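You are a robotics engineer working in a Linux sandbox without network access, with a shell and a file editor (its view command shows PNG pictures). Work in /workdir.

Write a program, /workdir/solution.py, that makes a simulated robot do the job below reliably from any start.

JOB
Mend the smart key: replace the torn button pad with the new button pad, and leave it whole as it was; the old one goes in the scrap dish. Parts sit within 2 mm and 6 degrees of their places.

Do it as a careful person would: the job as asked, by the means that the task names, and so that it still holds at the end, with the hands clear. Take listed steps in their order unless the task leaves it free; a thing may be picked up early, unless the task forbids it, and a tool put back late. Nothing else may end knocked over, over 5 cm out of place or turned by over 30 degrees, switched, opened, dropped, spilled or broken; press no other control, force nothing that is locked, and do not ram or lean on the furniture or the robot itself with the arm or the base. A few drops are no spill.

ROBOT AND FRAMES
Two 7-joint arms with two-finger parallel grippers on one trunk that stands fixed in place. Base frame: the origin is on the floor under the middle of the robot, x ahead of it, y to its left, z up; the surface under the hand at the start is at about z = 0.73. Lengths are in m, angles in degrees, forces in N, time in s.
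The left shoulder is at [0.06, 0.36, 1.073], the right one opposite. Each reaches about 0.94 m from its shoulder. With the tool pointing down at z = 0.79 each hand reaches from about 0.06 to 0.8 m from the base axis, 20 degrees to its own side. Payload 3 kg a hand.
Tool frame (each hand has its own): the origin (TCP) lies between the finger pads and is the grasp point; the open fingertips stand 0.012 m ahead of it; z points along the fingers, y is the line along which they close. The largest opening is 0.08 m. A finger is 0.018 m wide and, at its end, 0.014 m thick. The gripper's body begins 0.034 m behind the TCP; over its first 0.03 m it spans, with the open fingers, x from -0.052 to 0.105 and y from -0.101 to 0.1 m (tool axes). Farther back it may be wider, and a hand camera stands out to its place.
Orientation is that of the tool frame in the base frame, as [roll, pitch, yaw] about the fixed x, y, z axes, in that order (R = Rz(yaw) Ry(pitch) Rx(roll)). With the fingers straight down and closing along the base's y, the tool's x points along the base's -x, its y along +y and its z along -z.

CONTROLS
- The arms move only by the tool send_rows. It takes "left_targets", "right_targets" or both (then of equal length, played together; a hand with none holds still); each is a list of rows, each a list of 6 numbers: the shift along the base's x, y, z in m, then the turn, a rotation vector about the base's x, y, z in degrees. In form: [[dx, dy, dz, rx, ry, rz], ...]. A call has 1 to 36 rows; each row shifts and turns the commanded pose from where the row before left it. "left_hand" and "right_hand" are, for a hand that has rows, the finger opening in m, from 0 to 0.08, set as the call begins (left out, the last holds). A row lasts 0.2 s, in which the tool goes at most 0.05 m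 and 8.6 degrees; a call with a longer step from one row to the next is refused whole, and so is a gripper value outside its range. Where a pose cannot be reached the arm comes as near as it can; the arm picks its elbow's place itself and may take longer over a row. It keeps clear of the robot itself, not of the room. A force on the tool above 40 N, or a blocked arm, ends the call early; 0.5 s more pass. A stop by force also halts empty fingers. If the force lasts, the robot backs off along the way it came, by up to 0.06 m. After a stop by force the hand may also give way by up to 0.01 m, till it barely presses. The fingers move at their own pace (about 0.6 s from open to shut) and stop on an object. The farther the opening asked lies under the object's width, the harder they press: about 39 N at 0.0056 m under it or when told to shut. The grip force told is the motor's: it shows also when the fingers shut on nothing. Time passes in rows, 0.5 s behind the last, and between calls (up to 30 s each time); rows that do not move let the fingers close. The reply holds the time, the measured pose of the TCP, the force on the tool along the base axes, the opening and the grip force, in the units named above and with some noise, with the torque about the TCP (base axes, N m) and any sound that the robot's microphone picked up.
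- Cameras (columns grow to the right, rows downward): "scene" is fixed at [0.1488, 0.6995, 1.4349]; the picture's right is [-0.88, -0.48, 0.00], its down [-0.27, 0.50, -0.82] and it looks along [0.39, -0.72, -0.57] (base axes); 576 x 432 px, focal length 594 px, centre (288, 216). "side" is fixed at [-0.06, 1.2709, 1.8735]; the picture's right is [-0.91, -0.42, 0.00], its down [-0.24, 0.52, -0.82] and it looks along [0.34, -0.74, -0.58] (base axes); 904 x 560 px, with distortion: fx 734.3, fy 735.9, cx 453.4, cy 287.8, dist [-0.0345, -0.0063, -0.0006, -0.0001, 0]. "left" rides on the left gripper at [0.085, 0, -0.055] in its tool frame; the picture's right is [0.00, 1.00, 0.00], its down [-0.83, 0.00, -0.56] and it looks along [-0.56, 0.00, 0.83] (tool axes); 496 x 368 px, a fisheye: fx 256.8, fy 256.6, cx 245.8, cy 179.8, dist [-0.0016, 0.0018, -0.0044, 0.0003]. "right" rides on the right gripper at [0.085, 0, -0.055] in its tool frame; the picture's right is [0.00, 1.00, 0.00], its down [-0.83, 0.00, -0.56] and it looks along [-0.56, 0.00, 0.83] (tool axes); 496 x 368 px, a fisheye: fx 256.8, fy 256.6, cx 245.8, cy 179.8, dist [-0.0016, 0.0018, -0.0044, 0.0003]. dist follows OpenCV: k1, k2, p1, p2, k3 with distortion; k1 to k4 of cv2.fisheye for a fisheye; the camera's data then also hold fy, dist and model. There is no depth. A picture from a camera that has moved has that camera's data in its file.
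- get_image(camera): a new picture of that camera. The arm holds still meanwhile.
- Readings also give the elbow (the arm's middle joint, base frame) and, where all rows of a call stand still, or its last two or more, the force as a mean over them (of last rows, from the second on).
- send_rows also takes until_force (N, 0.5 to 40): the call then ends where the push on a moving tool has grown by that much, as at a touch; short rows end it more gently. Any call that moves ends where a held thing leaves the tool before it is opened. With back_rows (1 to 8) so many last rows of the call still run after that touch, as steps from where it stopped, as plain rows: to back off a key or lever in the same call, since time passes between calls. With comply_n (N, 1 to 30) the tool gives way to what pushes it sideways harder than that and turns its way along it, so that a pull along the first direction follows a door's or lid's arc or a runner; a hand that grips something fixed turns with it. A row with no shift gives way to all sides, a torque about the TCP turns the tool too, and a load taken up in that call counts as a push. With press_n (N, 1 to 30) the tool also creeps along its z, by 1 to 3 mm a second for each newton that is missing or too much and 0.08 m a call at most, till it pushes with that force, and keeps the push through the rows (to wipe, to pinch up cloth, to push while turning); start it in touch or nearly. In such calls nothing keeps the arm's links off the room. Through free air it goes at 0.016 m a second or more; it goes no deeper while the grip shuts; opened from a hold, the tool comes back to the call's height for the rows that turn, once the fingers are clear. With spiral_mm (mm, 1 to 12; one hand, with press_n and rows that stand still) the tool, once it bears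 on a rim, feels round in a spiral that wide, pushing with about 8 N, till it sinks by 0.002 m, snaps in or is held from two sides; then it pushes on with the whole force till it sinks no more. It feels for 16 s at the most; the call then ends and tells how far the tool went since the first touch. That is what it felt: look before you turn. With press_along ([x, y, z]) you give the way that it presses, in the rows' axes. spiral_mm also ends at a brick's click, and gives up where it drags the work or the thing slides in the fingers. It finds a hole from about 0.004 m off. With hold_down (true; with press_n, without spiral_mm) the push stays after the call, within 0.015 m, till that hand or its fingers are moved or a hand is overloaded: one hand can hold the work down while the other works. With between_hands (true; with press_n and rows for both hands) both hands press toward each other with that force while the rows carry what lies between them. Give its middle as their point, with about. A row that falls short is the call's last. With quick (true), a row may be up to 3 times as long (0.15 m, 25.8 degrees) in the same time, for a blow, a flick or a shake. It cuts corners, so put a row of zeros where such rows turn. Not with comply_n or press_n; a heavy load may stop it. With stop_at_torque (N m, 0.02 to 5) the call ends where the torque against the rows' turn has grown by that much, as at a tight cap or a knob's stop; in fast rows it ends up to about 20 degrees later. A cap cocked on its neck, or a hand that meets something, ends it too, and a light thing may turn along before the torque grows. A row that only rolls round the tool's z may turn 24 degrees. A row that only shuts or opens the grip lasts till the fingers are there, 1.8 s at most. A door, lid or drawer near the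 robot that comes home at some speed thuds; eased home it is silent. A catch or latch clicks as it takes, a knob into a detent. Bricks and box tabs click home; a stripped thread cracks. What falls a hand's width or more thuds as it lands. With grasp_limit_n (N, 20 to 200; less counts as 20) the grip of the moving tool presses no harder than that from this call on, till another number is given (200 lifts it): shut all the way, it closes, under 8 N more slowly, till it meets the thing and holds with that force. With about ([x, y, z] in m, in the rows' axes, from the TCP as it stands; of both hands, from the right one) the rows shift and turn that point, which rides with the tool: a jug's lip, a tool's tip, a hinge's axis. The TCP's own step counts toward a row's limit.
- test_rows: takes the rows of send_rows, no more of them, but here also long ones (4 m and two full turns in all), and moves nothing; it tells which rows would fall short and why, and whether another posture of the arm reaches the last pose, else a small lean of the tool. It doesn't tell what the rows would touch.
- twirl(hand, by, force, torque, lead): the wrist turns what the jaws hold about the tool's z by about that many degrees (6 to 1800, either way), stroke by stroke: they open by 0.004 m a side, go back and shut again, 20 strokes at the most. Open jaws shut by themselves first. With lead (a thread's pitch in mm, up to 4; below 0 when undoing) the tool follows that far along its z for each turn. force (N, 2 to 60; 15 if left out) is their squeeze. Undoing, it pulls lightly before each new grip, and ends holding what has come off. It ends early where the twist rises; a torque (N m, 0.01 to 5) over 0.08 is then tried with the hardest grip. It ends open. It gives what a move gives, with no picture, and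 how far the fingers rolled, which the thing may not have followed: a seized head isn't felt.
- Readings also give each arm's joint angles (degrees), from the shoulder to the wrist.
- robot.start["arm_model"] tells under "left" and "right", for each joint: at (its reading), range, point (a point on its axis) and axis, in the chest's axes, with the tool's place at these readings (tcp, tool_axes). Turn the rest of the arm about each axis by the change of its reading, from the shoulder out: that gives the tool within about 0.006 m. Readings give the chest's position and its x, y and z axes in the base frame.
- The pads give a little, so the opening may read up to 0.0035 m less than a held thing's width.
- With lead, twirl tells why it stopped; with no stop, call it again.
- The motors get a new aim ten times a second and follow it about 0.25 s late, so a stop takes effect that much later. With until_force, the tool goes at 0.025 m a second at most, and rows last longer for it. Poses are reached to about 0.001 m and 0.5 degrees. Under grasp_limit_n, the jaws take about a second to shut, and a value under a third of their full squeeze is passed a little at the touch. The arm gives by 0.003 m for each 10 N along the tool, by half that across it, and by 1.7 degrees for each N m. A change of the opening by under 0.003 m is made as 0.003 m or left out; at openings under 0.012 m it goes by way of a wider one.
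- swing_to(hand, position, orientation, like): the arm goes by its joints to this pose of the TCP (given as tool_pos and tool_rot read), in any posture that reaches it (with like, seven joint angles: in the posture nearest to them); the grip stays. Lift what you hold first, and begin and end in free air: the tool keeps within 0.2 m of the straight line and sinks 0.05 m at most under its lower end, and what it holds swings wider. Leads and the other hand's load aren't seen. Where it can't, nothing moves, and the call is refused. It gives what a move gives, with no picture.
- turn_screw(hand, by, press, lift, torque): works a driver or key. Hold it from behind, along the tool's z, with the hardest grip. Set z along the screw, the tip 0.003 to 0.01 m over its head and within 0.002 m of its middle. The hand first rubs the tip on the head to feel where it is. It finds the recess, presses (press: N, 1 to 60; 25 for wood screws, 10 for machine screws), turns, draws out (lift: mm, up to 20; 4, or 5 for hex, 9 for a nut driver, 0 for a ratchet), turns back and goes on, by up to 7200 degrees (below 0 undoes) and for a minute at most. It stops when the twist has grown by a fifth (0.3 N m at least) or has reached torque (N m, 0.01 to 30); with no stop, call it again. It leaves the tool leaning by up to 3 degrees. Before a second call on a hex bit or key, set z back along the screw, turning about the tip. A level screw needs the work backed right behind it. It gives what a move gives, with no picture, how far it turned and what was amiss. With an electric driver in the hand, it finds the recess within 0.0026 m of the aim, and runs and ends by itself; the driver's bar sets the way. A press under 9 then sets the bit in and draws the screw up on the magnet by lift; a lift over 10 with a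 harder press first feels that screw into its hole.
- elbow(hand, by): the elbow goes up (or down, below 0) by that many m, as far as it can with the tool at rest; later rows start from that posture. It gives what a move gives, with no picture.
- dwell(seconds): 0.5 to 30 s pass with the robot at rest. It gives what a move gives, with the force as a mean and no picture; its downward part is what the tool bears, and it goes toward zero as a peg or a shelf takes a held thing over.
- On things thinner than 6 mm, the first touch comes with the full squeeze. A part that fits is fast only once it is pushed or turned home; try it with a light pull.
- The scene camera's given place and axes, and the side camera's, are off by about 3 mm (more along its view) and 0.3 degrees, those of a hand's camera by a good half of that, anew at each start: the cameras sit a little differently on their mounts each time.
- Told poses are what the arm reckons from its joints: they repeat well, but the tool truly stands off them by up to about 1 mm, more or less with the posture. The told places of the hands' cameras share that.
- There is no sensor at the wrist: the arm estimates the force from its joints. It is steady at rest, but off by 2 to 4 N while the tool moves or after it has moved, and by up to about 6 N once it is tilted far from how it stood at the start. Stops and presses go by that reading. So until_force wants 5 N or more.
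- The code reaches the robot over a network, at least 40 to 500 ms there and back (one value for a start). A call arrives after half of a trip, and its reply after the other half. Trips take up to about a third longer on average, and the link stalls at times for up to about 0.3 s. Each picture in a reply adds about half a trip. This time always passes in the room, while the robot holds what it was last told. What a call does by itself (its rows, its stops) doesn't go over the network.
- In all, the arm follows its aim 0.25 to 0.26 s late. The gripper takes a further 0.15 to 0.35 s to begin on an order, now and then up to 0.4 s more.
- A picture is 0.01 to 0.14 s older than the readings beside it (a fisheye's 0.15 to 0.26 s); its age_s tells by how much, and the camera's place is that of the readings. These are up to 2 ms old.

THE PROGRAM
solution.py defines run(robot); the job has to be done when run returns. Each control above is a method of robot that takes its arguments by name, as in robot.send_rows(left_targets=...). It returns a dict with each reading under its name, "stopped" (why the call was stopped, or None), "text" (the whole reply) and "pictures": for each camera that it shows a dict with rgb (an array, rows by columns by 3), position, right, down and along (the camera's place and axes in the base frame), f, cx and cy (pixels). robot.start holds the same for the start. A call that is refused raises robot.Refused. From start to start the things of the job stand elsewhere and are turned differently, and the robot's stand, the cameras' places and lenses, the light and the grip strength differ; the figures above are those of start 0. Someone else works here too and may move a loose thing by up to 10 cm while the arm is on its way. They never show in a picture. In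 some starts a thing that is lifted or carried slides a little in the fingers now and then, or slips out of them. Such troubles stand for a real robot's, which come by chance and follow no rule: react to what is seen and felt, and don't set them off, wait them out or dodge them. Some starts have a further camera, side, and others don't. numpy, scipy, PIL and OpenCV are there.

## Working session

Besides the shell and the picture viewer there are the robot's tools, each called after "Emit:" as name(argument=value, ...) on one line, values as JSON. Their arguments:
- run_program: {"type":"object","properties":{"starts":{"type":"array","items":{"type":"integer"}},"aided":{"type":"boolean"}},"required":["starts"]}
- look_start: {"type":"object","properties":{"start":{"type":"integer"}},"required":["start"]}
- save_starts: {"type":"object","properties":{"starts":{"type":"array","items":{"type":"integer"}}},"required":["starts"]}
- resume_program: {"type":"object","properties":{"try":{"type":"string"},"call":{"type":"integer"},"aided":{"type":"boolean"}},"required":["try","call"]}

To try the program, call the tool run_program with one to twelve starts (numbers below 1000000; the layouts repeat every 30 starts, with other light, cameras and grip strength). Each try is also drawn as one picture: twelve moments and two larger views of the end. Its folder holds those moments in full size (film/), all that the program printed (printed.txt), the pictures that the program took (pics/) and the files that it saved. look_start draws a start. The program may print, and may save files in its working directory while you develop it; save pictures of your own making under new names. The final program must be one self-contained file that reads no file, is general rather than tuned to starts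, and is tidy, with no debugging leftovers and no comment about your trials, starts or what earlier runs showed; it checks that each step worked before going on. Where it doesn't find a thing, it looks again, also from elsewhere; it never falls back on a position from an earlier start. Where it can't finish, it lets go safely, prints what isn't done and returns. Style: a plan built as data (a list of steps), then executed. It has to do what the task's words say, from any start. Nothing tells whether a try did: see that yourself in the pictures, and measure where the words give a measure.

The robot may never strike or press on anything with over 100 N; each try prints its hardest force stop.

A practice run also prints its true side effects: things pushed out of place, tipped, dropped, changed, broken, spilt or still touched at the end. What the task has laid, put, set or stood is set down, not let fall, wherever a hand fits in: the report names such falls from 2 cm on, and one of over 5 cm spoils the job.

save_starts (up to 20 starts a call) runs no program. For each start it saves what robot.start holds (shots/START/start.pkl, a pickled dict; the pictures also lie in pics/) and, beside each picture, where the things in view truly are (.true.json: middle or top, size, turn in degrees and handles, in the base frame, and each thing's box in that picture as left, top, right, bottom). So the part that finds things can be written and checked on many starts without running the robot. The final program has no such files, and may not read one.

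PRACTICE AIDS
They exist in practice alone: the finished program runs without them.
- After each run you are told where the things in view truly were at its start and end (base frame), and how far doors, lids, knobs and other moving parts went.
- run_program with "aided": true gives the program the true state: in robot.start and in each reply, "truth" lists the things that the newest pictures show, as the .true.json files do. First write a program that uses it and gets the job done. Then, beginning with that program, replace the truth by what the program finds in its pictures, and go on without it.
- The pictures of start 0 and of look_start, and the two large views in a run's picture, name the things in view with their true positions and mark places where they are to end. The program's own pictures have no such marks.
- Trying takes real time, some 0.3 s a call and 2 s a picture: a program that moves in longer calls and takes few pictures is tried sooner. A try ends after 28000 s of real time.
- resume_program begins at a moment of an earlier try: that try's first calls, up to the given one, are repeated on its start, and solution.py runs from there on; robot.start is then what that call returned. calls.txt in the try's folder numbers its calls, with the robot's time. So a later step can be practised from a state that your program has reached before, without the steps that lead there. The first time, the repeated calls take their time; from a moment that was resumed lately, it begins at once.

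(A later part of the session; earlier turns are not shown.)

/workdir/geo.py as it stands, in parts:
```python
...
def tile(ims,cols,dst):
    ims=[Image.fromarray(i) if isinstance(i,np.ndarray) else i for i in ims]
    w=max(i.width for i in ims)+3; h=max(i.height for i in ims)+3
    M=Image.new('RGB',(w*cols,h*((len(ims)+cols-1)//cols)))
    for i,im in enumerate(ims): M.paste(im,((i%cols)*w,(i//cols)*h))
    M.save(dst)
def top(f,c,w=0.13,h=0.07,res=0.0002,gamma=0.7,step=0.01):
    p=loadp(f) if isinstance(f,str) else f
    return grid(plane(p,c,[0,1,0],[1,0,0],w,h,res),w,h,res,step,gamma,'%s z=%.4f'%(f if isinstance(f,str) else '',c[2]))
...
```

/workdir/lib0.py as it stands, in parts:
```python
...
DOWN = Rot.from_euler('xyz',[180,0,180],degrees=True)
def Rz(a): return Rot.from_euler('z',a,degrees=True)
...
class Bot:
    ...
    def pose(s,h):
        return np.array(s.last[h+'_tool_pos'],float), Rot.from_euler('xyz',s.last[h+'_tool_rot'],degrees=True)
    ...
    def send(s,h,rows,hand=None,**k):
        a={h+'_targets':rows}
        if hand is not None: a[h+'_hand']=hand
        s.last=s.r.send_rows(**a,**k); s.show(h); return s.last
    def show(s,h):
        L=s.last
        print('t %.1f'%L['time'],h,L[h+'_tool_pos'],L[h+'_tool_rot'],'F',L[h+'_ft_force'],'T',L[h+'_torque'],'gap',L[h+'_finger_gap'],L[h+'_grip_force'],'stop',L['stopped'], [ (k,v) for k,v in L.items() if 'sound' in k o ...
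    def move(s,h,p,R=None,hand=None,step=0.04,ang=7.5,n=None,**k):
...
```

```bash
cd /workdir; R=$(ls -d runs/* | tail -1); grep -v "new button\|scrap\|pad rest\|joint\|chest\|elbow\|gap 0.0799\|key shell" $R/printed.txt | cut -c1-200 | sed 's/ T \[[^]]*\]//; s/ stop None//; s/\[\] \[\]//'
```

```text
t 3.3 left [0.5001, 0.3004, 1.0005] [179.9, 35.0, 89.9] F [1.5, 0.5, -2.8] gap 0.0358 0.0 
     smart key cover [0.465, -0.01, 0.763] [0.084, 0.042, 0.016] -90.0 0 [0.755, 0.771]
     care kit case [0.45, 0.645, 0.744] [0.204, 0.314, 0.028] -90.0 0 [0.73, 0.758]
t 24.4 right [0.4648, -0.0106, 0.83] [179.7, 25.2, -90.2] F [-0.4, 1.2, -1.3] gap 0.0581 0.0 
t 25.7 right [0.4646, -0.0088, 0.772] [-179.6, 25.0, -89.6] F [0.0, -0.7, 2.3] gap 0.0581 0.1 
t 26.6 right [0.4652, -0.0104, 0.7719] [179.8, 24.7, -90.4] F [0.7, -0.5, 2.3] gap 0.0581 0.0 
t 28.8 left [0.4645, 0.0767, 0.824] [179.9, 35.0, 90.0] F [0.6, 0.5, -2.5] gap 0.0358 0.0 
t 30.3 left [0.4652, 0.0474, 0.7627] [179.9, 35.1, 89.9] F [0.8, -0.2, -4.9] gap 0.0358 0.1 
t 31.2 left [0.4653, 0.0477, 0.7637] [179.9, 35.0, 90.0] F [0.5, -0.3, -3.4] gap 0.0358 0.2 
t 33.5 left [0.4646, 0.0483, 0.7637] [-179.8, 34.6, 90.1] F [0.3, 0.5, -3.2] gap 0.0247 38.8 
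t 35.0 left [0.4647, 0.0482, 0.7637] [-179.8, 34.7, 90.1] F [-0.9, 0.7, 1.9] gap 0.0247 39.0 
t 37.2 right [0.4653, -0.0108, 0.7721] [179.9, 24.7, -90.4] F [0.7, -0.9, 1.3] gap 0.0415 39.7 
t 40.4 right [0.4649, -0.0104, 0.7916] [179.8, 24.7, -90.4] F [0.0, -0.6, 0.5] gap 0.0415 38.4 [('heard', 'pop')] []
     cell carrier [0.465, -0.01, 0.763] [0.077, 0.035, 0.005] -90.0 0 [0.76, 0.765]
     large coin cell [0.465, -0.024, 0.765] [0.024, 0.024, 0.005] -90.0 0 [0.763, 0.768]
     smart key cover [0.465, -0.01, 0.782] [0.084, 0.042, 0.016] -90.0 0 [0.774, 0.79]
t 43.2 left [0.4648, 0.0481, 0.7637] [-179.8, 35.0, 90.0] F [-0.8, 1.6, -1.8] gap 0.0358 0.0 
t 48.6 right [0.405, 0.1296, 0.7924] [-179.9, 25.0, -89.9] F [0.0, -2.4, -0.4] gap 0.0415 38.6 
t 49.6 right [0.4047, 0.1302, 0.7549] [-179.9, 25.1, -89.8] F [-0.2, -0.2, 0.2] gap 0.0415 39.3 
t 52.2 right [0.405, 0.1303, 0.7494] [-179.9, 25.0, -89.8] F [-1.2, -1.4, 1.8] gap 0.0415 39.1 stop stopped in row 9 (right hand): the force on the tool changed by as much as wa
     smart key cover [0.405, 0.131, 0.74] [0.084, 0.042, 0.016] -90.0 0 [0.732, 0.748]
     care kit case [0.45, 0.645, 0.744] [0.204, 0.314, 0.028] -90.0 0 [0.73, 0.758]
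t 54.8 right [0.405, 0.1303, 0.7495] [180.0, 25.0, -89.8] F [-0.5, -0.2, -0.4] gap 0.0595 0.0 
t 55.9 right [0.4049, 0.1296, 0.8] [-179.9, 25.0, -89.9] F [0.9, -0.6, 0.4] gap 0.0595 0.0 
t 57.4 right [0.4046, 0.1298, 0.7759] [179.7, 0.0, -90.2] F [-0.6, -1.9, 0.9] gap 0.0797 0.0 
t 58.7 right [0.4045, 0.1808, 0.7809] [-179.9, 0.2, -90.1] F [-0.5, -1.9, -0.7] gap 0.0797 0.1 
t 61.0 right [0.4058, 0.1295, 0.7762] [-179.8, 0.0, -135.1] F [0.0, 1.3, 0.2] gap 0.0797 0.0 
t 63.1 right [0.4055, 0.1301, 0.7762] [179.9, 0.0, 179.7] F [0.4, 0.1, 1.3] gap 0.0797 0.1 
t 64.5 right [0.4646, 0.13, 0.7805] [-179.9, -0.1, -179.4] F [-0.4, -0.8, 2.1] gap 0.0797 0.1 
t 70.3 right [0.405, 0.1306, 0.7758] [179.7, 0.1, -0.2] F [0.9, -1.0, 1.5] gap 0.0797 0.1 
     smart key circuit board [0.465, -0.011, 0.761] [0.077, 0.035, 0.005] -90.0 0 [0.758, 0.764]
     cell carrier [0.465, -0.01, 0.763] [0.077, 0.035, 0.005] -90.0 0 [0.76, 0.765]
     large coin cell [0.465, -0.024, 0.765] [0.024, 0.024, 0.005] -90.0 0 [0.763, 0.768]
     smart key cover [0.405, 0.131, 0.74] [0.084, 0.042, 0.016] -90.0 0 [0.732, 0.748]
     care kit case [0.45, 0.645, 0.744] [0.204, 0.314, 0.028] -90.0 0 [0.73, 0.758]
t 73.6 right [0.4649, -0.0099, 0.8001] [-179.9, 0.1, -90.0] F [0.0, 1.7, -0.1] gap 0.0797 0.0 
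t 74.5 right [0.4647, -0.0101, 0.7953] [180.0, 0.0, -89.8] F [-1.2, 0.3, 0.3] gap 0.0797 0.1 
t 75.9 right [0.4653, 0.0401, 0.8001] [-179.9, -0.1, -90.4] F [-0.6, -1.5, 0.1] gap 0.0797 0.1 
t 78.0 right [0.4651, -0.0097, 0.7948] [179.6, -0.1, -134.8] F [-0.8, 1.4, 0.3] gap 0.0797 0.0 
t 80.4 right [0.4655, -0.0096, 0.7952] [-179.8, -0.1, 179.7] F [0.1, -0.1, -1.1] gap 0.0797 0.0 
t 82.0 right [0.5252, -0.0103, 0.7997] [-179.9, 0.1, -179.9] F [-0.7, -0.5, 1.0] gap 0.0797 0.0 
t 87.7 right [0.4643, -0.0106, 0.795] [179.9, 0.1, 0.5] F [1.8, -0.8, 0.4] gap 0.0797 0.1 
     smart key circuit board [0.465, -0.011, 0.761] [0.077, 0.035, 0.005] -90.0 0 [0.758, 0.764]
     cell carrier [0.465, -0.01, 0.763] [0.077, 0.035, 0.005] -90.0 0 [0.76, 0.765]
     large coin cell [0.465, -0.024, 0.765] [0.024, 0.024, 0.005] -90.0 0 [0.763, 0.768]
     smart key cover [0.405, 0.131, 0.74] [0.084, 0.042, 0.016] -90.0 0 [0.732, 0.748]
     care kit case [0.45, 0.645, 0.744] [0.204, 0.314, 0.028] -90.0 0 [0.73, 0.758]
t 91.3 right [0.4663, -0.0103, 0.8005] [179.8, 0.0, -90.2] F [0.2, -1.6, 0.3] gap 0.0475 0.0 
t 92.1 right [0.4648, -0.0097, 0.7752] [-179.7, 0.2, -89.8] F [-0.5, -0.7, 0.4] gap 0.0475 0.0 
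t 93.0 right [0.4653, -0.0107, 0.7746] [180.0, -0.3, -90.2] F [-0.5, 0.0, 0.6] gap 0.0475 0.0 
t 96.1 right [0.4654, -0.0102, 0.7629] [-179.9, -0.3, -90.2] F [0.0, -0.9, 2.3] gap 0.0475 0.3 
t 97.2 right [0.4654, -0.01, 0.765] [-179.9, -0.3, -90.2] F [-0.2, -0.8, 1.3] gap 0.0475 0.1 
t 99.5 right [0.4654, -0.01, 0.7649] [-179.9, -0.3, -90.2] F [-0.2, -1.0, 1.2] gap 0.0408 38.7 
t 102.1 right [0.4648, -0.0108, 0.7893] [180.0, -0.3, -90.2] F [1.4, -0.7, 0.6] gap 0.0408 39.1 
     smart key circuit board [0.465, -0.011, 0.786] [0.077, 0.035, 0.005] -90.0 0 [0.783, 0.788]
     cell carrier [0.464, -0.011, 0.787] [0.077, 0.035, 0.005] -90.0 0 [0.785, 0.79]
     large coin cell [0.464, -0.025, 0.79] [0.024, 0.024, 0.005] -90.0 0 [0.787, 0.792]
     smart key cover [0.405, 0.131, 0.74] [0.084, 0.042, 0.016] -90.0 0 [0.732, 0.748]
     care kit case [0.45, 0.645, 0.744] [0.204, 0.314, 0.028] -90.0 0 [0.73, 0.758]
t 104.0 right [0.515, 0.1304, 0.7902] [-179.9, -0.3, -90.2] F [-1.7, -2.4, -0.9] gap 0.0408 38.6 
t 105.5 right [0.5158, 0.1297, 0.7502] [179.8, 0.2, -89.7] F [-1.1, -1.7, 0.3] gap 0.0408 39.0 
t 107.9 right [0.5159, 0.1304, 0.7451] [180.0, 0.0, -89.8] F [0.3, -0.9, 2.2] gap 0.0408 39.0 stop stopped in row 9 (right hand): the force on the tool changed by as much as was 
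     smart key circuit board [0.516, 0.13, 0.741] [0.077, 0.035, 0.005] -90.0 0 [0.738, 0.744]
     cell carrier [0.516, 0.13, 0.743] [0.077, 0.035, 0.005] -90.0 0 [0.74, 0.745]
     large coin cell [0.516, 0.116, 0.745] [0.024, 0.024, 0.005] -90.0 0 [0.743, 0.748]
     smart key cover [0.405, 0.131, 0.74] [0.084, 0.042, 0.016] -90.0 0 [0.732, 0.748]
     care kit case [0.45, 0.645, 0.744] [0.204, 0.314, 0.028] -90.0 0 [0.73, 0.758]
t 110.3 right [0.5157, 0.1305, 0.7452] [179.7, 0.4, -89.8] F [-0.4, -0.6, 1.9] gap 0.0499 0.1 
t 111.3 right [0.5143, 0.1294, 0.7998] [-180.0, -0.1, -89.8] F [-0.3, -0.4, 0.2] gap 0.0499 0.1 
t 112.7 right [0.516, 0.13, 0.7701] [180.0, -0.1, -90.3] F [-0.4, -0.9, 0.3] gap 0.0797 0.1 
t 114.1 right [0.5141, 0.1802, 0.7754] [-179.7, 0.1, -89.8] F [0.4, -2.4, 1.7] gap 0.0797 0.0 
t 116.4 right [0.5155, 0.1298, 0.7696] [179.6, 0.0, -135.5] F [-0.6, -0.3, 1.1] gap 0.0797 0.1 
t 118.6 right [0.5149, 0.1294, 0.77] [-179.8, 0.0, -179.8] F [1.2, 0.1, 0.4] gap 0.0797 0.0 
t 120.0 right [0.5743, 0.1302, 0.7753] [-179.7, -0.1, -179.9] F [0.1, 2.0, 0.9] gap 0.0797 0.0 
t 125.7 right [0.5141, 0.1303, 0.7702] [179.6, 0.1, 0.1] F [-0.3, -0.3, 0.7] gap 0.0797 0.2 
     smart key circuit board [0.516, 0.13, 0.741] [0.077, 0.035, 0.005] -90.0 0 [0.738, 0.744]
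     cell carrier [0.516, 0.13, 0.743] [0.077, 0.035, 0.005] -90.0 0 [0.74, 0.745]
     large coin cell [0.516, 0.116, 0.745] [0.024, 0.024, 0.005] -90.0 0 [0.743, 0.748]
     smart key cover [0.405, 0.131, 0.74] [0.084, 0.042, 0.016] -90.0 0 [0.732, 0.748]
     care kit case [0.45, 0.645, 0.744] [0.204, 0.314, 0.028] -90.0 0 [0.73, 0.758]
t 129.3 right [0.4651, -0.0092, 0.8009] [-179.7, 0.1, -90.1] F [-0.7, 0.2, 1.4] gap 0.0797 0.1 
t 130.2 right [0.4647, -0.0111, 0.7912] [179.8, -0.3, -89.9] F [-0.4, 0.5, 2.5] gap 0.0797 0.0 
t 131.6 right [0.4652, 0.041, 0.797] [-179.9, 0.3, -90.0] F [-0.3, -1.0, 0.9] gap 0.0797 0.0 
t 134.1 right [0.4655, -0.0107, 0.7922] [-179.8, 0.0, -135.0] F [-1.3, -0.6, 0.2] gap 0.0797 0.0 
t 136.5 right [0.465, -0.0096, 0.7922] [179.7, -0.2, 180.0] F [0.3, -0.7, 0.5] gap 0.0797 0.1 
t 137.9 right [0.5251, -0.0108, 0.7967] [-179.8, 0.0, -179.8] F [-1.2, -0.2, 1.3] gap 0.0797 0.1 
t 143.6 right [0.4649, -0.0105, 0.7923] [179.8, -0.1, -0.2] F [1.1, -0.4, 0.3] gap 0.0797 0.0 
     smart key circuit board [0.516, 0.13, 0.741] [0.077, 0.035, 0.005] -90.0 0 [0.738, 0.744]
     cell carrier [0.516, 0.13, 0.743] [0.077, 0.035, 0.005] -90.0 0 [0.74, 0.745]
     large coin cell [0.516, 0.116, 0.745] [0.024, 0.024, 0.005] -90.0 0 [0.743, 0.748]
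     smart key cover [0.405, 0.131, 0.74] [0.084, 0.042, 0.016] -90.0 0 [0.732, 0.748]
     care kit case [0.45, 0.645, 0.744] [0.204, 0.314, 0.028] -90.0 0 [0.73, 0.758]
t 147.0 right [0.4645, -0.01, 0.7998] [179.9, 0.3, -90.2] F [-0.1, -1.1, 0.8] gap 0.0418 0.0 
t 147.9 right [0.4657, -0.0107, 0.7752] [-179.8, -0.1, -90.0] F [-1.4, -1.1, 1.4] gap 0.0418 0.1 
t 148.7 right [0.4649, -0.0098, 0.7748] [-179.8, -0.2, -90.0] F [-1.0, -1.5, 1.5] gap 0.0418 0.1 
t 151.8 right [0.465, -0.01, 0.7625] [-179.8, -0.2, -90.0] F [-0.9, 0.2, 2.6] gap 0.0418 0.1 
t 153.0 right [0.4648, -0.0098, 0.7645] [-179.8, -0.2, -90.0] F [-0.5, 0.1, 0.9] gap 0.0418 0.0 
t 156.9 right [0.4647, -0.0093, 0.7645] [180.0, 0.2, -90.0] F [-0.6, -0.6, 0.5] gap 0.0 29.9 
t 159.4 right [0.4643, -0.0101, 0.7903] [180.0, 0.2, -90.0] F [-0.7, -0.5, 0.1] gap 0.0 30.4 
     cell carrier [0.516, 0.13, 0.743] [0.077, 0.035, 0.005] -90.0 0 [0.74, 0.745]
     smart key cover [0.405, 0.131, 0.74] [0.084, 0.042, 0.016] -90.0 0 [0.732, 0.748]
     care kit case [0.45, 0.645, 0.744] [0.204, 0.314, 0.028] -90.0 0 [0.73, 0.758]
t 161.2 right [0.6071, -0.015, 0.7897] [179.8, -0.3, -89.8] F [-2.2, -1.2, 1.6] gap 0.0 30.4 
t 162.3 right [0.6073, -0.0163, 0.7548] [-179.9, 0.3, -89.9] F [0.1, 0.2, 2.1] gap 0.0 30.3 
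t 165.5 right [0.608, -0.0162, 0.7465] [180.0, 0.2, -89.9] F [-0.7, -0.9, 2.5] gap 0.0 30.7 stop stopped in row 13 (right hand): the force on the tool changed by as much as was a
     cell carrier [0.516, 0.13, 0.743] [0.077, 0.035, 0.005] -90.0 0 [0.74, 0.745]
     smart key cover [0.405, 0.131, 0.74] [0.084, 0.042, 0.016] -90.0 0 [0.732, 0.748]
     care kit case [0.45, 0.645, 0.744] [0.204, 0.314, 0.028] -90.0 0 [0.73, 0.758]
t 167.9 right [0.607, -0.0166, 0.7466] [180.0, 0.3, -89.9] F [-0.4, -0.9, 1.7] gap 0.0341 0.1 
t 169.0 right [0.6068, -0.0157, 0.7995] [-179.8, -0.2, -89.9] F [-0.3, -0.3, -0.4] gap 0.0341 0.2 
t 170.7 right [0.4652, -0.0109, 0.8003] [-179.6, -0.1, -90.1] F [0.2, -1.2, -1.1] gap 0.0341 0.1 
t 172.4 right [0.4653, -0.0096, 0.7923] [179.6, 0.0, -90.0] F [0.0, -1.5, -1.7] gap 0.0797 0.1 
t 173.9 right [0.4655, 0.0403, 0.7965] [-180.0, 0.2, -90.1] F [0.0, 0.8, 1.0] gap 0.0797 0.1 
t 176.1 right [0.4644, -0.0105, 0.7926] [179.9, 0.1, -135.0] F [-0.6, -0.3, 0.5] gap 0.0797 0.1 
t 178.4 right [0.4656, -0.0099, 0.7918] [-179.8, -0.2, 179.6] F [0.5, -0.2, 1.1] gap 0.0797 0.1 
t 179.8 right [0.525, -0.0099, 0.7974] [180.0, 0.0, -179.5] F [-0.7, -1.1, 0.2] gap 0.0797 0.0 
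t 185.6 right [0.4646, -0.0094, 0.7922] [179.9, -0.2, 0.3] F [1.4, -0.5, 0.4] gap 0.0797 0.0 
     smart key circuit board [0.516, 0.13, 0.741] [0.077, 0.035, 0.005] -90.0 0 [0.738, 0.744]
     cell carrier [0.516, 0.13, 0.743] [0.077, 0.035, 0.005] -90.0 0 [0.74, 0.745]
     large coin cell [0.516, 0.116, 0.745] [0.024, 0.024, 0.005] -90.0 0 [0.743, 0.748]
     smart key cover [0.405, 0.131, 0.74] [0.084, 0.042, 0.016] -90.0 0 [0.732, 0.748]
     care kit case [0.45, 0.645, 0.744] [0.204, 0.314, 0.028] -90.0 0 [0.73, 0.758]
t 189.1 right [0.3307, -0.0158, 0.81] [179.9, 0.4, -90.6] F [1.0, -1.1, -0.5] gap 0.0797 0.0 
t 190.0 right [0.3308, -0.0128, 0.7856] [-179.9, 0.0, -89.9] F [-0.7, -2.0, -0.9] gap 0.0797 0.1 
t 191.4 right [0.3309, 0.035, 0.7893] [-180.0, -0.2, -89.9] F [0.4, -1.2, 0.8] gap 0.0797 0.1 
t 193.7 right [0.331, -0.0134, 0.7862] [179.8, 0.4, -135.4] F [0.1, -0.8, -0.6] gap 0.0797 0.1 
t 195.9 right [0.3314, -0.0145, 0.784] [-179.9, -0.7, -179.8] F [-0.3, -0.5, 0.9] gap 0.0797 0.1 
t 197.2 right [0.3914, -0.0139, 0.7899] [-179.8, 0.4, 180.0] F [-1.9, -0.3, 0.9] gap 0.0797 0.1 
t 201.9 right [0.351, -0.0129, 0.7873] [179.8, -0.1, 59.3] F [0.5, -1.3, -0.4] gap 0.0797 0.0 
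     smart key cover [0.405, 0.131, 0.74] [0.084, 0.042, 0.016] -90.0 0 [0.732, 0.748]
     care kit case [0.45, 0.645, 0.744] [0.204, 0.314, 0.028] -90.0 0 [0.73, 0.758]
```

```bash
cd /workdir; cp main.py main_seq.py; cat > main.py <<'E'
def run(robot):
    b=Bot(robot); b.show=lambda h:None
    h='right'
    cp,cR=b.pose(h)
    def go(p,R,n=None,tail=0,tag='',**k):
        nonlocal cp,cR
        p=np.array(p,float)
        d=p-cp; rv=np.degrees((R*cR.inv()).as_rotvec())
        if n is None: n=int(max(1,np.ceil(np.linalg.norm(d)/0.04),np.ceil(np.linalg.norm(rv)/7.5)))
        b.send(h,[list(map(float,np.r_[d,rv]/n))]*n+[[0]*6]*tail,**k); cp,cR=p,R
        rep(tag)
    def rep(tag):
        p,R=b.pose(h); print('%-10s t %.1f'%(tag,b.last['time']),np.round((p-cp)*1000,1),np.round(np.degrees((R*cR.inv()).as_rotvec()),1),b.last[h+'_ft_force'])
    R=Rz(90)*DOWN; P=np.array([0.465,-0.01,0.85])
    for k in range(3):
        go(P+[0.05*k,0,0],R,tag='big'); go(cp,cR,1,tag='zero'); go(cp,cR,3,tag='zero')
        go(cp+[0,0,-0.025],R,tag='25mm'); go(cp,cR,1,tag='zero')
        go(cp+[0,0,-0.010],R,5,tag='10mm/5'); go(cp,cR,1,tag='zero')
        go(cp+[0.0005,0,0],R,tag='.5x'); go(cp+[0,0.0005,0],R,tag='.5y'); go(cp+[0.0002,0,0],R,tag='.2x');go(cp,Rz(0.3)*R,tag='.3deg')
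        go(cp+[0,0,-0.010],cR,10,tag='10mm/10')
        go(cp+[0,0,-0.010],cR,10,tag='10mm/uf',until_force=6)
        go(cp+[0,0,0.003],cR,1,tag='3mm')
        go(cp+[0,0,0.002],cR,1,tag='2mm')
        go(cp+[0,0,0.001],cR,1,tag='1mm')
E
cat lib0.py main.py > solution.py
```

```text
(no output)
```

Emit:
run_program(starts=[0])

```text
start 0: the program ran to its end; ended at 60 s after 48 calls; force stops 0; side effects: none; picture: runs/010_start0/film.png
truly, at the start (base frame, m): new button pad middle [0.331, -0.014, 0.747], turned -62.0 degrees; smart key cover middle [0.465, -0.01, 0.763], turned -90.0 degrees; scrap top [0.607, -0.016, 0.734], turned -87.0 degrees; smart key leaflet middle [0.806, 0.136, 0.863], turned -91.0 degrees; smart key shell middle [0.465, -0.003, 0.757], turned -90.0 degrees; polishing cloth middle [0.507, 0.353, 0.755], its own corners [[0.464, 0.328, 0.748], [0.518, 0.255, 0.733], [0.56, 0.352, 0.733], [0.444, 0.466, 0.733]], 22% lying open; scrap dish middle [0.607, -0.016, 0.74], turned -87.0 degrees; open plastic bag middle [0.8, -0.195, 0.789]; pad rest middle [0.331, -0.014, 0.738], turned -62.0 degrees; small plastic bag middle [0.808, -0.302, 0.744]
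truly, at the end (base frame, m): new button pad middle [0.331, -0.014, 0.747], turned -62.0 degrees; smart key cover middle [0.465, -0.01, 0.763], turned -90.0 degrees; scrap top [0.607, -0.016, 0.734], turned -87.0 degrees; scrap dish middle [0.607, -0.016, 0.74], turned -87.0 degrees; smart key shell middle [0.465, -0.003, 0.757], turned -90.0 degrees; pad rest middle [0.331, -0.014, 0.738], turned -62.0 degrees; smart key leaflet middle [0.806, 0.136, 0.863], turned -91.0 degrees; open plastic bag middle [0.8, -0.195, 0.789]; polishing cloth middle [0.507, 0.353, 0.755], its own corners [[0.464, 0.328, 0.748], [0.518, 0.255, 0.733], [0.56, 0.352, 0.733], [0.444, 0.466, 0.733]], 22% lying open; small plastic bag middle [0.808, -0.302, 0.744]
uf    t 18.5 [-1.1 -0.2 -0.2] [ 0.  -0.   0.2] [-0.4, -0.2, 0.5]
3mm        t 19.4 [-1.2 -0.6 -0.1] [-0.1 -0.   0.2] [-0.8, -1.0, -0.7]
2mm        t 20.3 [-1.1 -0.5 -0.3] [-0.1 -0.   0.2] [-0.4, -1.3, -1.3]
1mm        t 21.2 [-1.  -0.3 -0.3] [-0.1 -0.   0.2] [-0.3, -1.2, -1.0]
big        t 22.3 [-0.8 -1.1 -0.3] [-0.1  0.1 -0. ] [-0.8, -1.1, 0.2]
zero       t 23.2 [-0.9 -1.  -0.3] [-0.1 -0.   0. ] [-1.0, -1.2, 0.4]
zero       t 24.4 [-0.9 -1.  -0.4] [-0.1 -0.   0. ] [-0.7, -1.3, 0.1]
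25mm       t 25.5 [-0.6 -0.5 -0.8] [-0.1 -0.   0. ] [-0.5, -1.3, 0.9]
zero       t 26.4 [-0.6 -0.6 -0.8] [-0.1 -0.   0. ] [-0.5, -1.1, 1.1]
10mm/5     t 28.0 [-0.5 -0.7  0. ] [-0.1 -0.   0. ] [-1.5, -1.0, 0.8]
zero       t 28.9 [-0.6 -0.7  0.1] [-0.1 -0.   0. ] [-1.4, -1.2, 0.7]
.5x        t 29.8 [ 0.1 -0.2 -0.2] [-0.1 -0.   0. ] [-1.1, -1.2, 0.1]
.5y        t 30.7 [-0.1 -0.8 -0.4] [-0.1 -0.   0. ] [-1.3, -1.1, 0.0]
.2x        t 31.6 [-0.3 -0.8 -0.3] [-0.1 -0.   0. ] [-1.1, -1.1, 0.0]
.3deg      t 32.4 [-0.3 -0.7 -0.3] [-0.1 -0.  -0.3] [-1.1, -1.3, 0.1]
10mm/10    t 35.1 [-0.5 -0.3 -0.3] [-0.1 -0.  -0.3] [0.7, -0.2, 0.4]
10mm/uf    t 37.8 [-0.4  0.  -0.3] [-0.1 -0.  -0.3] [1.3, -2.6, 1.7]
3mm        t 38.7 [-0.4  0.  -0.2] [-0.1 -0.  -0.3] [1.4, -1.6, 0.5]
2mm        t 39.6 [-0.2 -0.2 -0.5] [-0.1 -0.  -0.3] [0.2, -1.3, 0.1]
1mm        t 40.5 [-0.2 -0.2 -0.4] [-0.1 -0.  -0.3] [0.2, -0.8, -0.1]
big        t 41.5 [-0.2 -0.6  0.1] [-0.1  0.1  0.1] [0.1, -0.5, -0.6]
zero       t 42.4 [-0.2 -0.5 -0.2] [-0.1 -0.   0. ] [0.0, -0.4, 0.3]
zero       t 43.7 [-0.2 -0.5 -0.3] [-0.1 -0.   0. ] [-0.3, -0.4, 0.3]
25mm       t 44.6 [-0.  -0.2  0.1] [-0.1 -0.1  0. ] [0.1, -1.5, 0.2]
zero       t 45.5 [-0.2 -0.4 -0.2] [-0.1 -0.   0. ] [0.4, -1.6, 0.0]
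10mm/5     t 47.1 [-0.3 -0.3 -0.9] [-0.1 -0.   0. ] [0.9, -1.2, 1.3]
zero       t 48.0 [-0.2 -0.4 -0.6] [-0.1 -0.   0. ] [0.9, -1.2, 1.3]
.5x        t 48.9 [-0.7 -0.4 -0.7] [-0.1 -0.   0. ] [0.9, -1.1, 1.2]
.5y        t 49.8 [-0.7 -0.9 -0.7] [-0.1 -0.   0. ] [0.7, -1.3, 1.1]
.2x        t 50.7 [-1.  -0.9 -0.7] [-0.1 -0.   0. ] [0.9, -1.2, 1.2]
.3deg      t 51.5 [-1.  -0.9 -0.7] [-0.1 -0.  -0.3] [0.9, -1.1, 1.2]
10mm/10    t 54.2 [-0.3 -0.3 -0.5] [-0.1 -0.  -0.3] [0.2, 0.0, 1.2]
10mm/uf    t 56.9 [-0.1 -0.4 -0.1] [-0.1 -0.  -0.3] [1.2, 0.3, 1.7]
3mm        t 57.8 [-0.2 -0.2 -0.7] [-0.1 -0.  -0.3] [1.1, -0.2, 0.6]
2mm        t 58.7 [-0.4 -0.4 -0.8] [-0.1 -0.  -0.3] [0.9, -1.3, -0.9]
1mm        t 59.6 [-0.2 -0.4 -0.5] [-0.1 -0.  -0.3] [0.5, -1.1, -0.7]
```

```bash
cd /workdir; R=$(ls -d runs/* | tail -1); head -24 $R/printed.txt
```

```text
big        t 3.0 [-0.4  0.1 -0.7] [-0.2 -0.   0.2] [-2.8, -0.9, 1.4]
zero       t 3.9 [-0.5 -0.1 -0.6] [-0.1 -0.   0. ] [-2.7, -0.8, 1.7]
zero       t 5.2 [-0.4 -0.1 -0.6] [-0.1 -0.   0. ] [-2.7, -0.8, 1.5]
25mm       t 6.1 [-0.9  0.2  0. ] [ 0. -0.  0.] [-0.6, 0.0, 0.8]
zero       t 7.0 [-0.8 -0.3 -0.1] [-0.1 -0.   0. ] [-0.3, -0.3, 0.7]
10mm/5     t 8.6 [-1.  -0.2 -0.3] [-0.1 -0.   0. ] [-0.5, -0.9, 0.1]
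zero       t 9.5 [-1.  -0.2 -0.1] [-0.1 -0.   0. ] [-0.4, -1.0, 0.0]
.5x        t 10.5 [-0.7 -0.3 -0.2] [-0.1 -0.   0. ] [-0.3, -1.1, -0.1]
.5y        t 11.4 [-0.8 -0.5  0. ] [-0.1 -0.   0. ] [0.0, -1.8, 0.4]
.2x        t 12.3 [-1.  -0.5  0. ] [-0.1 -0.   0. ] [0.0, -1.7, 0.3]
.3deg      t 13.2 [-1.  -0.5  0. ] [-0.1 -0.  -0.3] [0.0, -1.4, 0.3]
10mm/10    t 15.9 [-0.9  0.   0. ] [-0.1 -0.   0.2] [0.3, -1.8, 1.3]
10mm/uf    t 18.5 [-1.1 -0.2 -0.2] [ 0.  -0.   0.2] [-0.4, -0.2, 0.5]
3mm        t 19.4 [-1.2 -0.6 -0.1] [-0.1 -0.   0.2] [-0.8, -1.0, -0.7]
2mm        t 20.3 [-1.1 -0.5 -0.3] [-0.1 -0.   0.2] [-0.4, -1.3, -1.3]
1mm        t 21.2 [-1.  -0.3 -0.3] [-0.1 -0.   0.2] [-0.3, -1.2, -1.0]
big        t 22.3 [-0.8 -1.1 -0.3] [-0.1  0.1 -0. ] [-0.8, -1.1, 0.2]
zero       t 23.2 [-0.9 -1.  -0.3] [-0.1 -0.   0. ] [-1.0, -1.2, 0.4]
zero       t 24.4 [-0.9 -1.  -0.4] [-0.1 -0.   0. ] [-0.7, -1.3, 0.1]
25mm       t 25.5 [-0.6 -0.5 -0.8] [-0.1 -0.   0. ] [-0.5, -1.3, 0.9]
zero       t 26.4 [-0.6 -0.6 -0.8] [-0.1 -0.   0. ] [-0.5, -1.1, 1.1]
10mm/5     t 28.0 [-0.5 -0.7  0. ] [-0.1 -0.   0. ] [-1.5, -1.0, 0.8]
zero       t 28.9 [-0.6 -0.7  0.1] [-0.1 -0.   0. ] [-1.4, -1.2, 0.7]
.5x        t 29.8 [ 0.1 -0.2 -0.2] [-0.1 -0.   0. ] [-1.1, -1.2, 0.1]
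```

```bash
cd /workdir; grep -n " 8[6-9]\.\| 9[0-2]\." runs/009_start0/calls.txt; cat > lib0.py <<'E'
import numpy as np, cv2, pickle
from scipy.spatial.transform import Rotation as Rot
DOWN = Rot.from_euler('xyz',[180,0,180],degrees=True)
def Rz(a): return Rot.from_euler('z',a,degrees=True)
def Rx(a): return Rot.from_euler('x',a,degrees=True)
def Ry(a): return Rot.from_euler('y',a,degrees=True)
CAM_P=np.array([0.085,0,-0.055]); CAM_A=np.array([-0.563,0,0.8264])
class Bot:
    def __init__(s,robot):
        s.r=robot; s.last=robot.start; s.img=robot.start; s.quiet=False
        if 'left_tool_pos' not in s.last: s.last=robot.dwell(seconds=0.5)
        s.cmd={h:s.pose(h) for h in ('left','right')}
    def pose(s,h):
        return np.array(s.last[h+'_tool_pos'],float), Rot.from_euler('xyz',s.last[h+'_tool_rot'],degrees=True)
    def rows(s,h,p,R,step=0.04,ang=7.5,n=None):
        p0,R0=s.cmd[h]
        d=np.array(p)-p0; rv=np.degrees(((R if R is not None else R0)*R0.inv()).as_rotvec())
        if n is None: n=int(max(1,np.ceil(np.linalg.norm(d)/step),np.ceil(np.linalg.norm(rv)/ang)))
        return [list(map(float,np.r_[d,rv]/n))]*n
    def send(s,h,rows,hand=None,show=True,**k):
        a={h+'_targets':rows}
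        if hand is not None: a[h+'_hand']=hand
        s.last=s.r.send_rows(**a,**k)
        p,R=s.cmd[h]
        for r in rows: p=p+r[:3]; R=Rot.from_rotvec(np.radians(r[3:]))*R
        s.cmd[h]=(p,R)
        if s.last['stopped'] or 'press_n' in k or 'comply_n' in k: s.cmd[h]=s.pose(h)
        if show or s.last['stopped'] or 'heard' in s.last: s.show(h)
        return s.last
    def show(s,h):
        L=s.last; p,R=s.pose(h); r=(R*(Rz(90)*DOWN).inv()).as_rotvec(degrees=True)
        print('t%.0f'%L['time'],h[0],L[h+'_tool_pos'],np.round(r,1).tolist(),'F',L[h+'_ft_force'],'g',L[h+'_finger_gap'],L[h+'_grip_force'],(L['stopped'] or '')[:60],L.get('heard',''))
    def move(s,h,p,R=None,hand=None,step=0.04,ang=7.5,n=None,show=False,**k):
        rows=s.rows(h,p,R,step,ang,n)
        while rows:
            s.send(h,rows[:36],hand,show,**k); rows=rows[36:]
        return s.last
    def grip(s,h,w,n=5,**k):
        return s.send(h,[[0]*6]*n,w,**k)
    def look(s,c,name=None):
        r=s.r.get_image(camera=c); s.img=r
        p=r['pictures'][c]
        if name: pickle.dump({'pic':p,'read':{k:v for k,v in {**s.last,**r}.items() if k!='pictures'}},open(name+'.pkl','wb'))
        return p
    def view(s,h,target,R,dist):
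        return s.move(h,np.array(target)-R.apply(CAM_P+dist*CAM_A),R)
    def truth(s,*names):
        for t in s.img.get('truth',[]):
            if any(w in t['name'] for w in names):
                print('    ',t['name'],t.get('centre',t.get('top')),t.get('yaw'),t.get('tilt'),t.get('foot_top_z'))
    def to(s,h,p,R=None,hand=None,**k):
        s.move(h,p,R,hand,**k)
        for i in range(4):
            e=np.array(p)-s.pose(h)[0]
            if np.abs(e).max()<0.00025: break
            s.move(h,s.cmd[h][0]+0.8*e)
        s.show(h)
    def touch(s,h,d,f=6,step=0.001):
        n=int(np.ceil(d/step))
        return s.send(h,[[0,0,-d/n,0,0,0]]*n,until_force=f)
    def views(s,c,name,h='right'):
        for i,(yaw,back,up) in enumerate([(90,0,0.03),(90,-0.05,0.035),(45,0,0.03),(0,0,0.03),(0,-0.06,0.035),(180,0,0.03)]):
            R=Rz(yaw)*DOWN
            s.move(h,np.array(c)+R.apply([back,0,0])+[0,0,up],R,0.08); s.send(h,[[0]*6],show=False)
            s.look(h,'%s%d'%(name,i))
        s.move(h,s.cmd[h][0],Rz(90)*DOWN)
E
cat > main.py <<'E'
def run(robot):
    b=Bot(robot); h='right'
    K=np.array([0.465,-0.010,0])
    R=Rz(90)*DOWN
    ST=('board','carrier','cell','shell')
    b.move(h,K+[0,0,0.80],R,0.039)
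    b.to(h,K+[0,0,0.777],R); b.touch(h,0.014); b.look(h,'stkh0')
    b.send(h,[[0,0,0.0015,0,0,0]]); b.grip(h,0.0,6); b.look(h,'stkh1')
    b.send(h,[[0,0,0.002,0,0,0]]*5+[[0,0,0.005,0,0,0]]*3); b.look(h,'stkh2'); b.truth(*ST)
    S=K+[0.05,0.14,0]
    b.move(h,S+[0,0,0.79],R); b.move(h,S+[0,0,0.75],R,step=0.02); b.touch(h,0.012); b.look(h,'stkh3'); b.truth(*ST)
    b.grip(h,0.045); b.move(h,S+[0,0,0.80],R)
    b.views(S+[0,0,0.74],'stkt'); b.truth(*ST)
    b.move(h,K+[0,0,0.80],R)
    b.views(K+[0,0,0.762],'old'); b.truth('torn','shell')
    b.move(h,K+[0,0,0.80],R,0.036)
    b.to(h,K+[0,0,0.775],R); b.touch(h,0.012); b.look(h,'oldh0')
    b.send(h,[[0,0,0.001,0,0,0]]); b.grip(h,0.0,8,grasp_limit_n=20); b.look(h,'oldh1')
    b.send(h,[[0,0,0.002,0,0,0]]*5+[[0,0,0.005,0,0,0]]*3); b.look(h,'oldh2'); b.truth('torn','shell')
    D=np.array([0.607,-0.016,0])
    b.move(h,D+[0,0,0.79],R); b.move(h,D+[0,0,0.755],R,step=0.02); b.touch(h,0.014); b.look(h,'oldh3'); b.truth('torn')
    b.grip(h,0.033); b.move(h,D+[0,0,0.80],R); b.look(h,'dish'); b.truth('torn','dish')
    b.move(h,K+[0,0,0.80],R)
    b.views(K+[0,0,0.762],'emp'); b.truth('shell')
    N=np.array([0.331,-0.014,0])
    b.move(h,N+[0,0,0.81],R)
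    b.views(N+[0,0,0.755],'new')
E
cat lib0.py main.py > solution.py
```

```text
59:59 87.7 s send_rows
60:60 87.9 s get_image
61:61 91.3 s send_rows
62:62 92.1 s send_rows
```

Emit:
resume_program(try="runs/009_start0", call=61, aided=true)

```text
start 0: the program ran to its end; ended at 236 s after 118 calls; force stops 0; side effects: none; picture: runs/011_start0/film.png
truly, at the start (base frame, m): new button pad middle [0.331, -0.014, 0.747], turned -62.0 degrees; smart key cover middle [0.465, -0.01, 0.763], turned -90.0 degrees; scrap top [0.607, -0.016, 0.734], turned -87.0 degrees; smart key leaflet middle [0.806, 0.136, 0.863], turned -91.0 degrees; smart key shell middle [0.465, -0.003, 0.757], turned -90.0 degrees; polishing cloth middle [0.507, 0.353, 0.755], its own corners [[0.464, 0.328, 0.748], [0.518, 0.255, 0.733], [0.56, 0.352, 0.733], [0.444, 0.466, 0.733]], 22% lying open; scrap dish middle [0.607, -0.016, 0.74], turned -87.0 degrees; open plastic bag middle [0.8, -0.195, 0.789]; pad rest middle [0.331, -0.014, 0.738], turned -62.0 degrees; small plastic bag middle [0.808, -0.302, 0.744]
truly, at the end (base frame, m): new button pad middle [0.331, -0.014, 0.747], turned -62.0 degrees; cell carrier middle [0.514, 0.13, 0.736], turned -90.0 degrees; large coin cell middle [0.514, 0.116, 0.739], turned -90.0 degrees; smart key cover middle [0.405, 0.131, 0.74], turned -90.0 degrees; torn button pad middle [0.604, -0.019, 0.737], turned -90.0 degrees; scrap top [0.606, -0.016, 0.734], turned -87.0 degrees; pad rest middle [0.331, -0.014, 0.738], turned -62.0 degrees; smart key shell middle [0.465, -0.004, 0.757], turned -91.0 degrees; polishing cloth middle [0.507, 0.353, 0.755], its own corners [[0.464, 0.328, 0.748], [0.518,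 0.255, 0.733], [0.56, 0.352, 0.733], [0.444, 0.466, 0.733]], 22% lying open; scrap dish middle [0.606, -0.016, 0.74], turned -87.0 degrees; care kit case middle [0.45, 0.645, 0.744], turned -90.0 degrees; smart key leaflet middle [0.806, 0.136, 0.863], turned -91.0 degrees
9] [-0.1, -0.3, -0.1] F [1.2, -0.7, 0.0] g 0.0386 0.0  
t104 r [0.4648, -0.0101, 0.7679] [-0.1, -0.3, -0.1] F [1.3, -0.6, 0.1] g 0.0343 38.7  
t106 r [0.4644, -0.0103, 0.7939] [-0.1, -0.2, -0.1] F [0.4, 0.6, -1.2] g 0.0343 39.5  
     smart key circuit board [0.464, -0.011, 0.787] -90.0 0 [0.784, 0.789]
     cell carrier [0.464, -0.01, 0.788] -90.0 0 [0.786, 0.791]
     large coin cell [0.464, -0.024, 0.791] -90.0 0 [0.788, 0.793]
     smart key shell [0.465, -0.004, 0.757] -90.0 0 [0.752, 0.762]
t112 r [0.5146, 0.1298, 0.7447] [-0.1, -0.1, 0.0] F [0.1, -0.4, 2.4] g 0.0343 38.3 stopped in row 10 (right hand): the force on the tool change 
     smart key circuit board [0.515, 0.13, 0.738] -90.0 0 [0.735, 0.74]
     cell carrier [0.515, 0.13, 0.739] -90.0 0 [0.737, 0.742]
     large coin cell [0.515, 0.116, 0.742] -90.0 0 [0.739, 0.744]
     smart key shell [0.465, -0.004, 0.757] -90.0 0 [0.752, 0.762]
t114 r [0.5146, 0.1299, 0.7447] [-0.1, -0.1, 0.0] F [0.0, -0.4, 2.7] g 0.0451 0.1  
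     smart key circuit board [0.515, 0.13, 0.735] -90.0 0 [0.732, 0.737]
     cell carrier [0.514, 0.13, 0.736] -90.0 0 [0.734, 0.739]
     large coin cell [0.514, 0.116, 0.739] -90.0 0 [0.736, 0.741]
     smart key shell [0.465, -0.004, 0.757] -90.0 0 [0.752, 0.762]
     torn button pad [0.465, -0.011, 0.755] -90.0 0 [0.752, 0.759]
     smart key shell [0.465, -0.004, 0.757] -90.0 0 [0.752, 0.762]
t168 r [0.4652, -0.009, 0.775] [0.3, 0.2, 0.0] F [-0.7, 0.4, 1.6] g 0.0365 0.1  
t172 r [0.4657, -0.0087, 0.7669] [0.3, 0.2, 0.0] F [-0.8, 0.0, 1.5] g 0.0365 0.0 stopped in row 12 (right hand): the force on the tool change 
t173 r [0.4653, -0.0093, 0.7682] [0.3, 0.2, 0.0] F [-1.0, 0.8, 0.7] g 0.0365 0.0  
t176 r [0.4654, -0.0093, 0.7682] [0.4, 0.2, 0.0] F [-1.2, 0.6, 0.6] g 0.0264 16.9  
t178 r [0.4646, -0.0094, 0.7927] [0.3, 0.2, 0.0] F [-0.7, -1.1, -0.4] g 0.0264 17.2  
     torn button pad [0.465, -0.011, 0.78] -90.0 0 [0.777, 0.783]
     smart key shell [0.465, -0.004, 0.757] -91.0 0 [0.752, 0.762]
t184 r [0.6071, -0.0163, 0.75] [-0.2, -0.1, 0.1] F [-0.9, -1.4, 0.8] g 0.0264 17.1 stopped in row 9 (right hand): the force on the tool changed 
     torn button pad [0.607, -0.018, 0.737] -90.0 0 [0.734, 0.741]
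t186 r [0.6064, -0.0168, 0.7498] [-0.2, -0.1, 0.1] F [-0.2, -1.0, 1.2] g 0.0334 0.0  
     torn button pad [0.604, -0.019, 0.737] -90.0 0 [0.734, 0.74]
     scrap dish [0.606, -0.016, 0.74] -87.0 0 [0.73, 0.75]
     smart key shell [0.465, -0.004, 0.757] -91.0 0 [0.752, 0.762]
```

```bash
cd /workdir; R=$(ls -d runs/* | tail -1); echo $R; head -c 2500 $R/printed.txt
```

```text
runs/011_start0
t97 r [0.4652, -0.0101, 0.7774] [-0.1, -0.3, -0.1] F [0.3, -1.1, 0.3] g 0.0386 0.0  
t100 r [0.4649, -0.0099, 0.7671] [-0.1, -0.2, -0.1] F [0.2, -1.0, 1.6] g 0.0386 0.1 stopped in row 13 (right hand): the force on the tool change 
t102 r [0.4648, -0.0101, 0.7679] [-0.1, -0.3, -0.1] F [1.2, -0.7, 0.0] g 0.0386 0.0  
t104 r [0.4648, -0.0101, 0.7679] [-0.1, -0.3, -0.1] F [1.3, -0.6, 0.1] g 0.0343 38.7  
t106 r [0.4644, -0.0103, 0.7939] [-0.1, -0.2, -0.1] F [0.4, 0.6, -1.2] g 0.0343 39.5  
     smart key circuit board [0.464, -0.011, 0.787] -90.0 0 [0.784, 0.789]
     cell carrier [0.464, -0.01, 0.788] -90.0 0 [0.786, 0.791]
     large coin cell [0.464, -0.024, 0.791] -90.0 0 [0.788, 0.793]
     smart key shell [0.465, -0.004, 0.757] -90.0 0 [0.752, 0.762]
t112 r [0.5146, 0.1298, 0.7447] [-0.1, -0.1, 0.0] F [0.1, -0.4, 2.4] g 0.0343 38.3 stopped in row 10 (right hand): the force on the tool change 
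     smart key circuit board [0.515, 0.13, 0.738] -90.0 0 [0.735, 0.74]
     cell carrier [0.515, 0.13, 0.739] -90.0 0 [0.737, 0.742]
     large coin cell [0.515, 0.116, 0.742] -90.0 0 [0.739, 0.744]
     smart key shell [0.465, -0.004, 0.757] -90.0 0 [0.752, 0.762]
t114 r [0.5146, 0.1299, 0.7447] [-0.1, -0.1, 0.0] F [0.0, -0.4, 2.7] g 0.0451 0.1  
     smart key circuit board [0.515, 0.13, 0.735] -90.0 0 [0.732, 0.737]
     cell carrier [0.514, 0.13, 0.736] -90.0 0 [0.734, 0.739]
     large coin cell [0.514, 0.116, 0.739] -90.0 0 [0.736, 0.741]
     smart key shell [0.465, -0.004, 0.757] -90.0 0 [0.752, 0.762]
     torn button pad [0.465, -0.011, 0.755] -90.0 0 [0.752, 0.759]
     smart key shell [0.465, -0.004, 0.757] -90.0 0 [0.752, 0.762]
t168 r [0.4652, -0.009, 0.775] [0.3, 0.2, 0.0] F [-0.7, 0.4, 1.6] g 0.0365 0.1  
t172 r [0.4657, -0.0087, 0.7669] [0.3, 0.2, 0.0] F [-0.8, 0.0, 1.5] g 0.0365 0.0 stopped in row 12 (right hand): the force on the tool change 
t173 r [0.4653, -0.0093, 0.7682] [0.3, 0.2, 0.0] F [-1.0, 0.8, 0.7] g 0.0365 0.0  
t176 r [0.4654, -0.0093, 0.7682] [0.4, 0.2, 0.0] F [-1.2, 0.6, 0.6] g 0.0264 16.9  
t178 r [0.4646, -0.0094, 0.7927] [0.3, 0.2, 0.0] F [-0.7, -1.1, -0.4] g 0.0264 17.2  
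     torn button pad [0.465, -0.011, 0.78] -90.0 0 [0.777, 0.783]
     smart key shell [0.465, -0.004, 0.757] -91.0 0 [0.752, 0.762]
t184 r [0.6071, -0.0163, 0.75] [-0.2, -0.1, 0.1] F [-0.9, -1.4, 0.8] g 0.0264 17.1 stopped in row 9 (right hand): the force on the tool changed 
     torn button pad [0.607, -0.018, 0.737] -90.0 0 [0.734, 0.741]
t186 r [0.6064, -
```

```bash
cd /workdir; python3 -c "
from geo import *
R='runs/011_start0/'; K=[0.465,-0.01]
ims=[top(R+f+'.pkl',c,w=0.11,h=0.06,res=0.00016,gamma=0.6) for f,c in [('old1',K+[0.7585]),('old4',K+[0.7585]),('emp1',K+[0.7545]),('emp4',K+[0.7545]),('emp3',K+[0.762]),('emp0',K+[0.762]),('new4',[0.331,-0.014,0.75]),('stkt4',[0.5145,0.13,0.736])]]
tile(ims,2,'v/a.png')
"; R=runs/011_start0; python3 mont.py v/b.png $R/{stkh0,stkh2,oldh1,oldh2}.pkl runs/009_start0/{covt0,covh1}.pkl -c 3 -s 2.0 -g 0.7 -b 125,100,375,330
```

```text
(no output)
```

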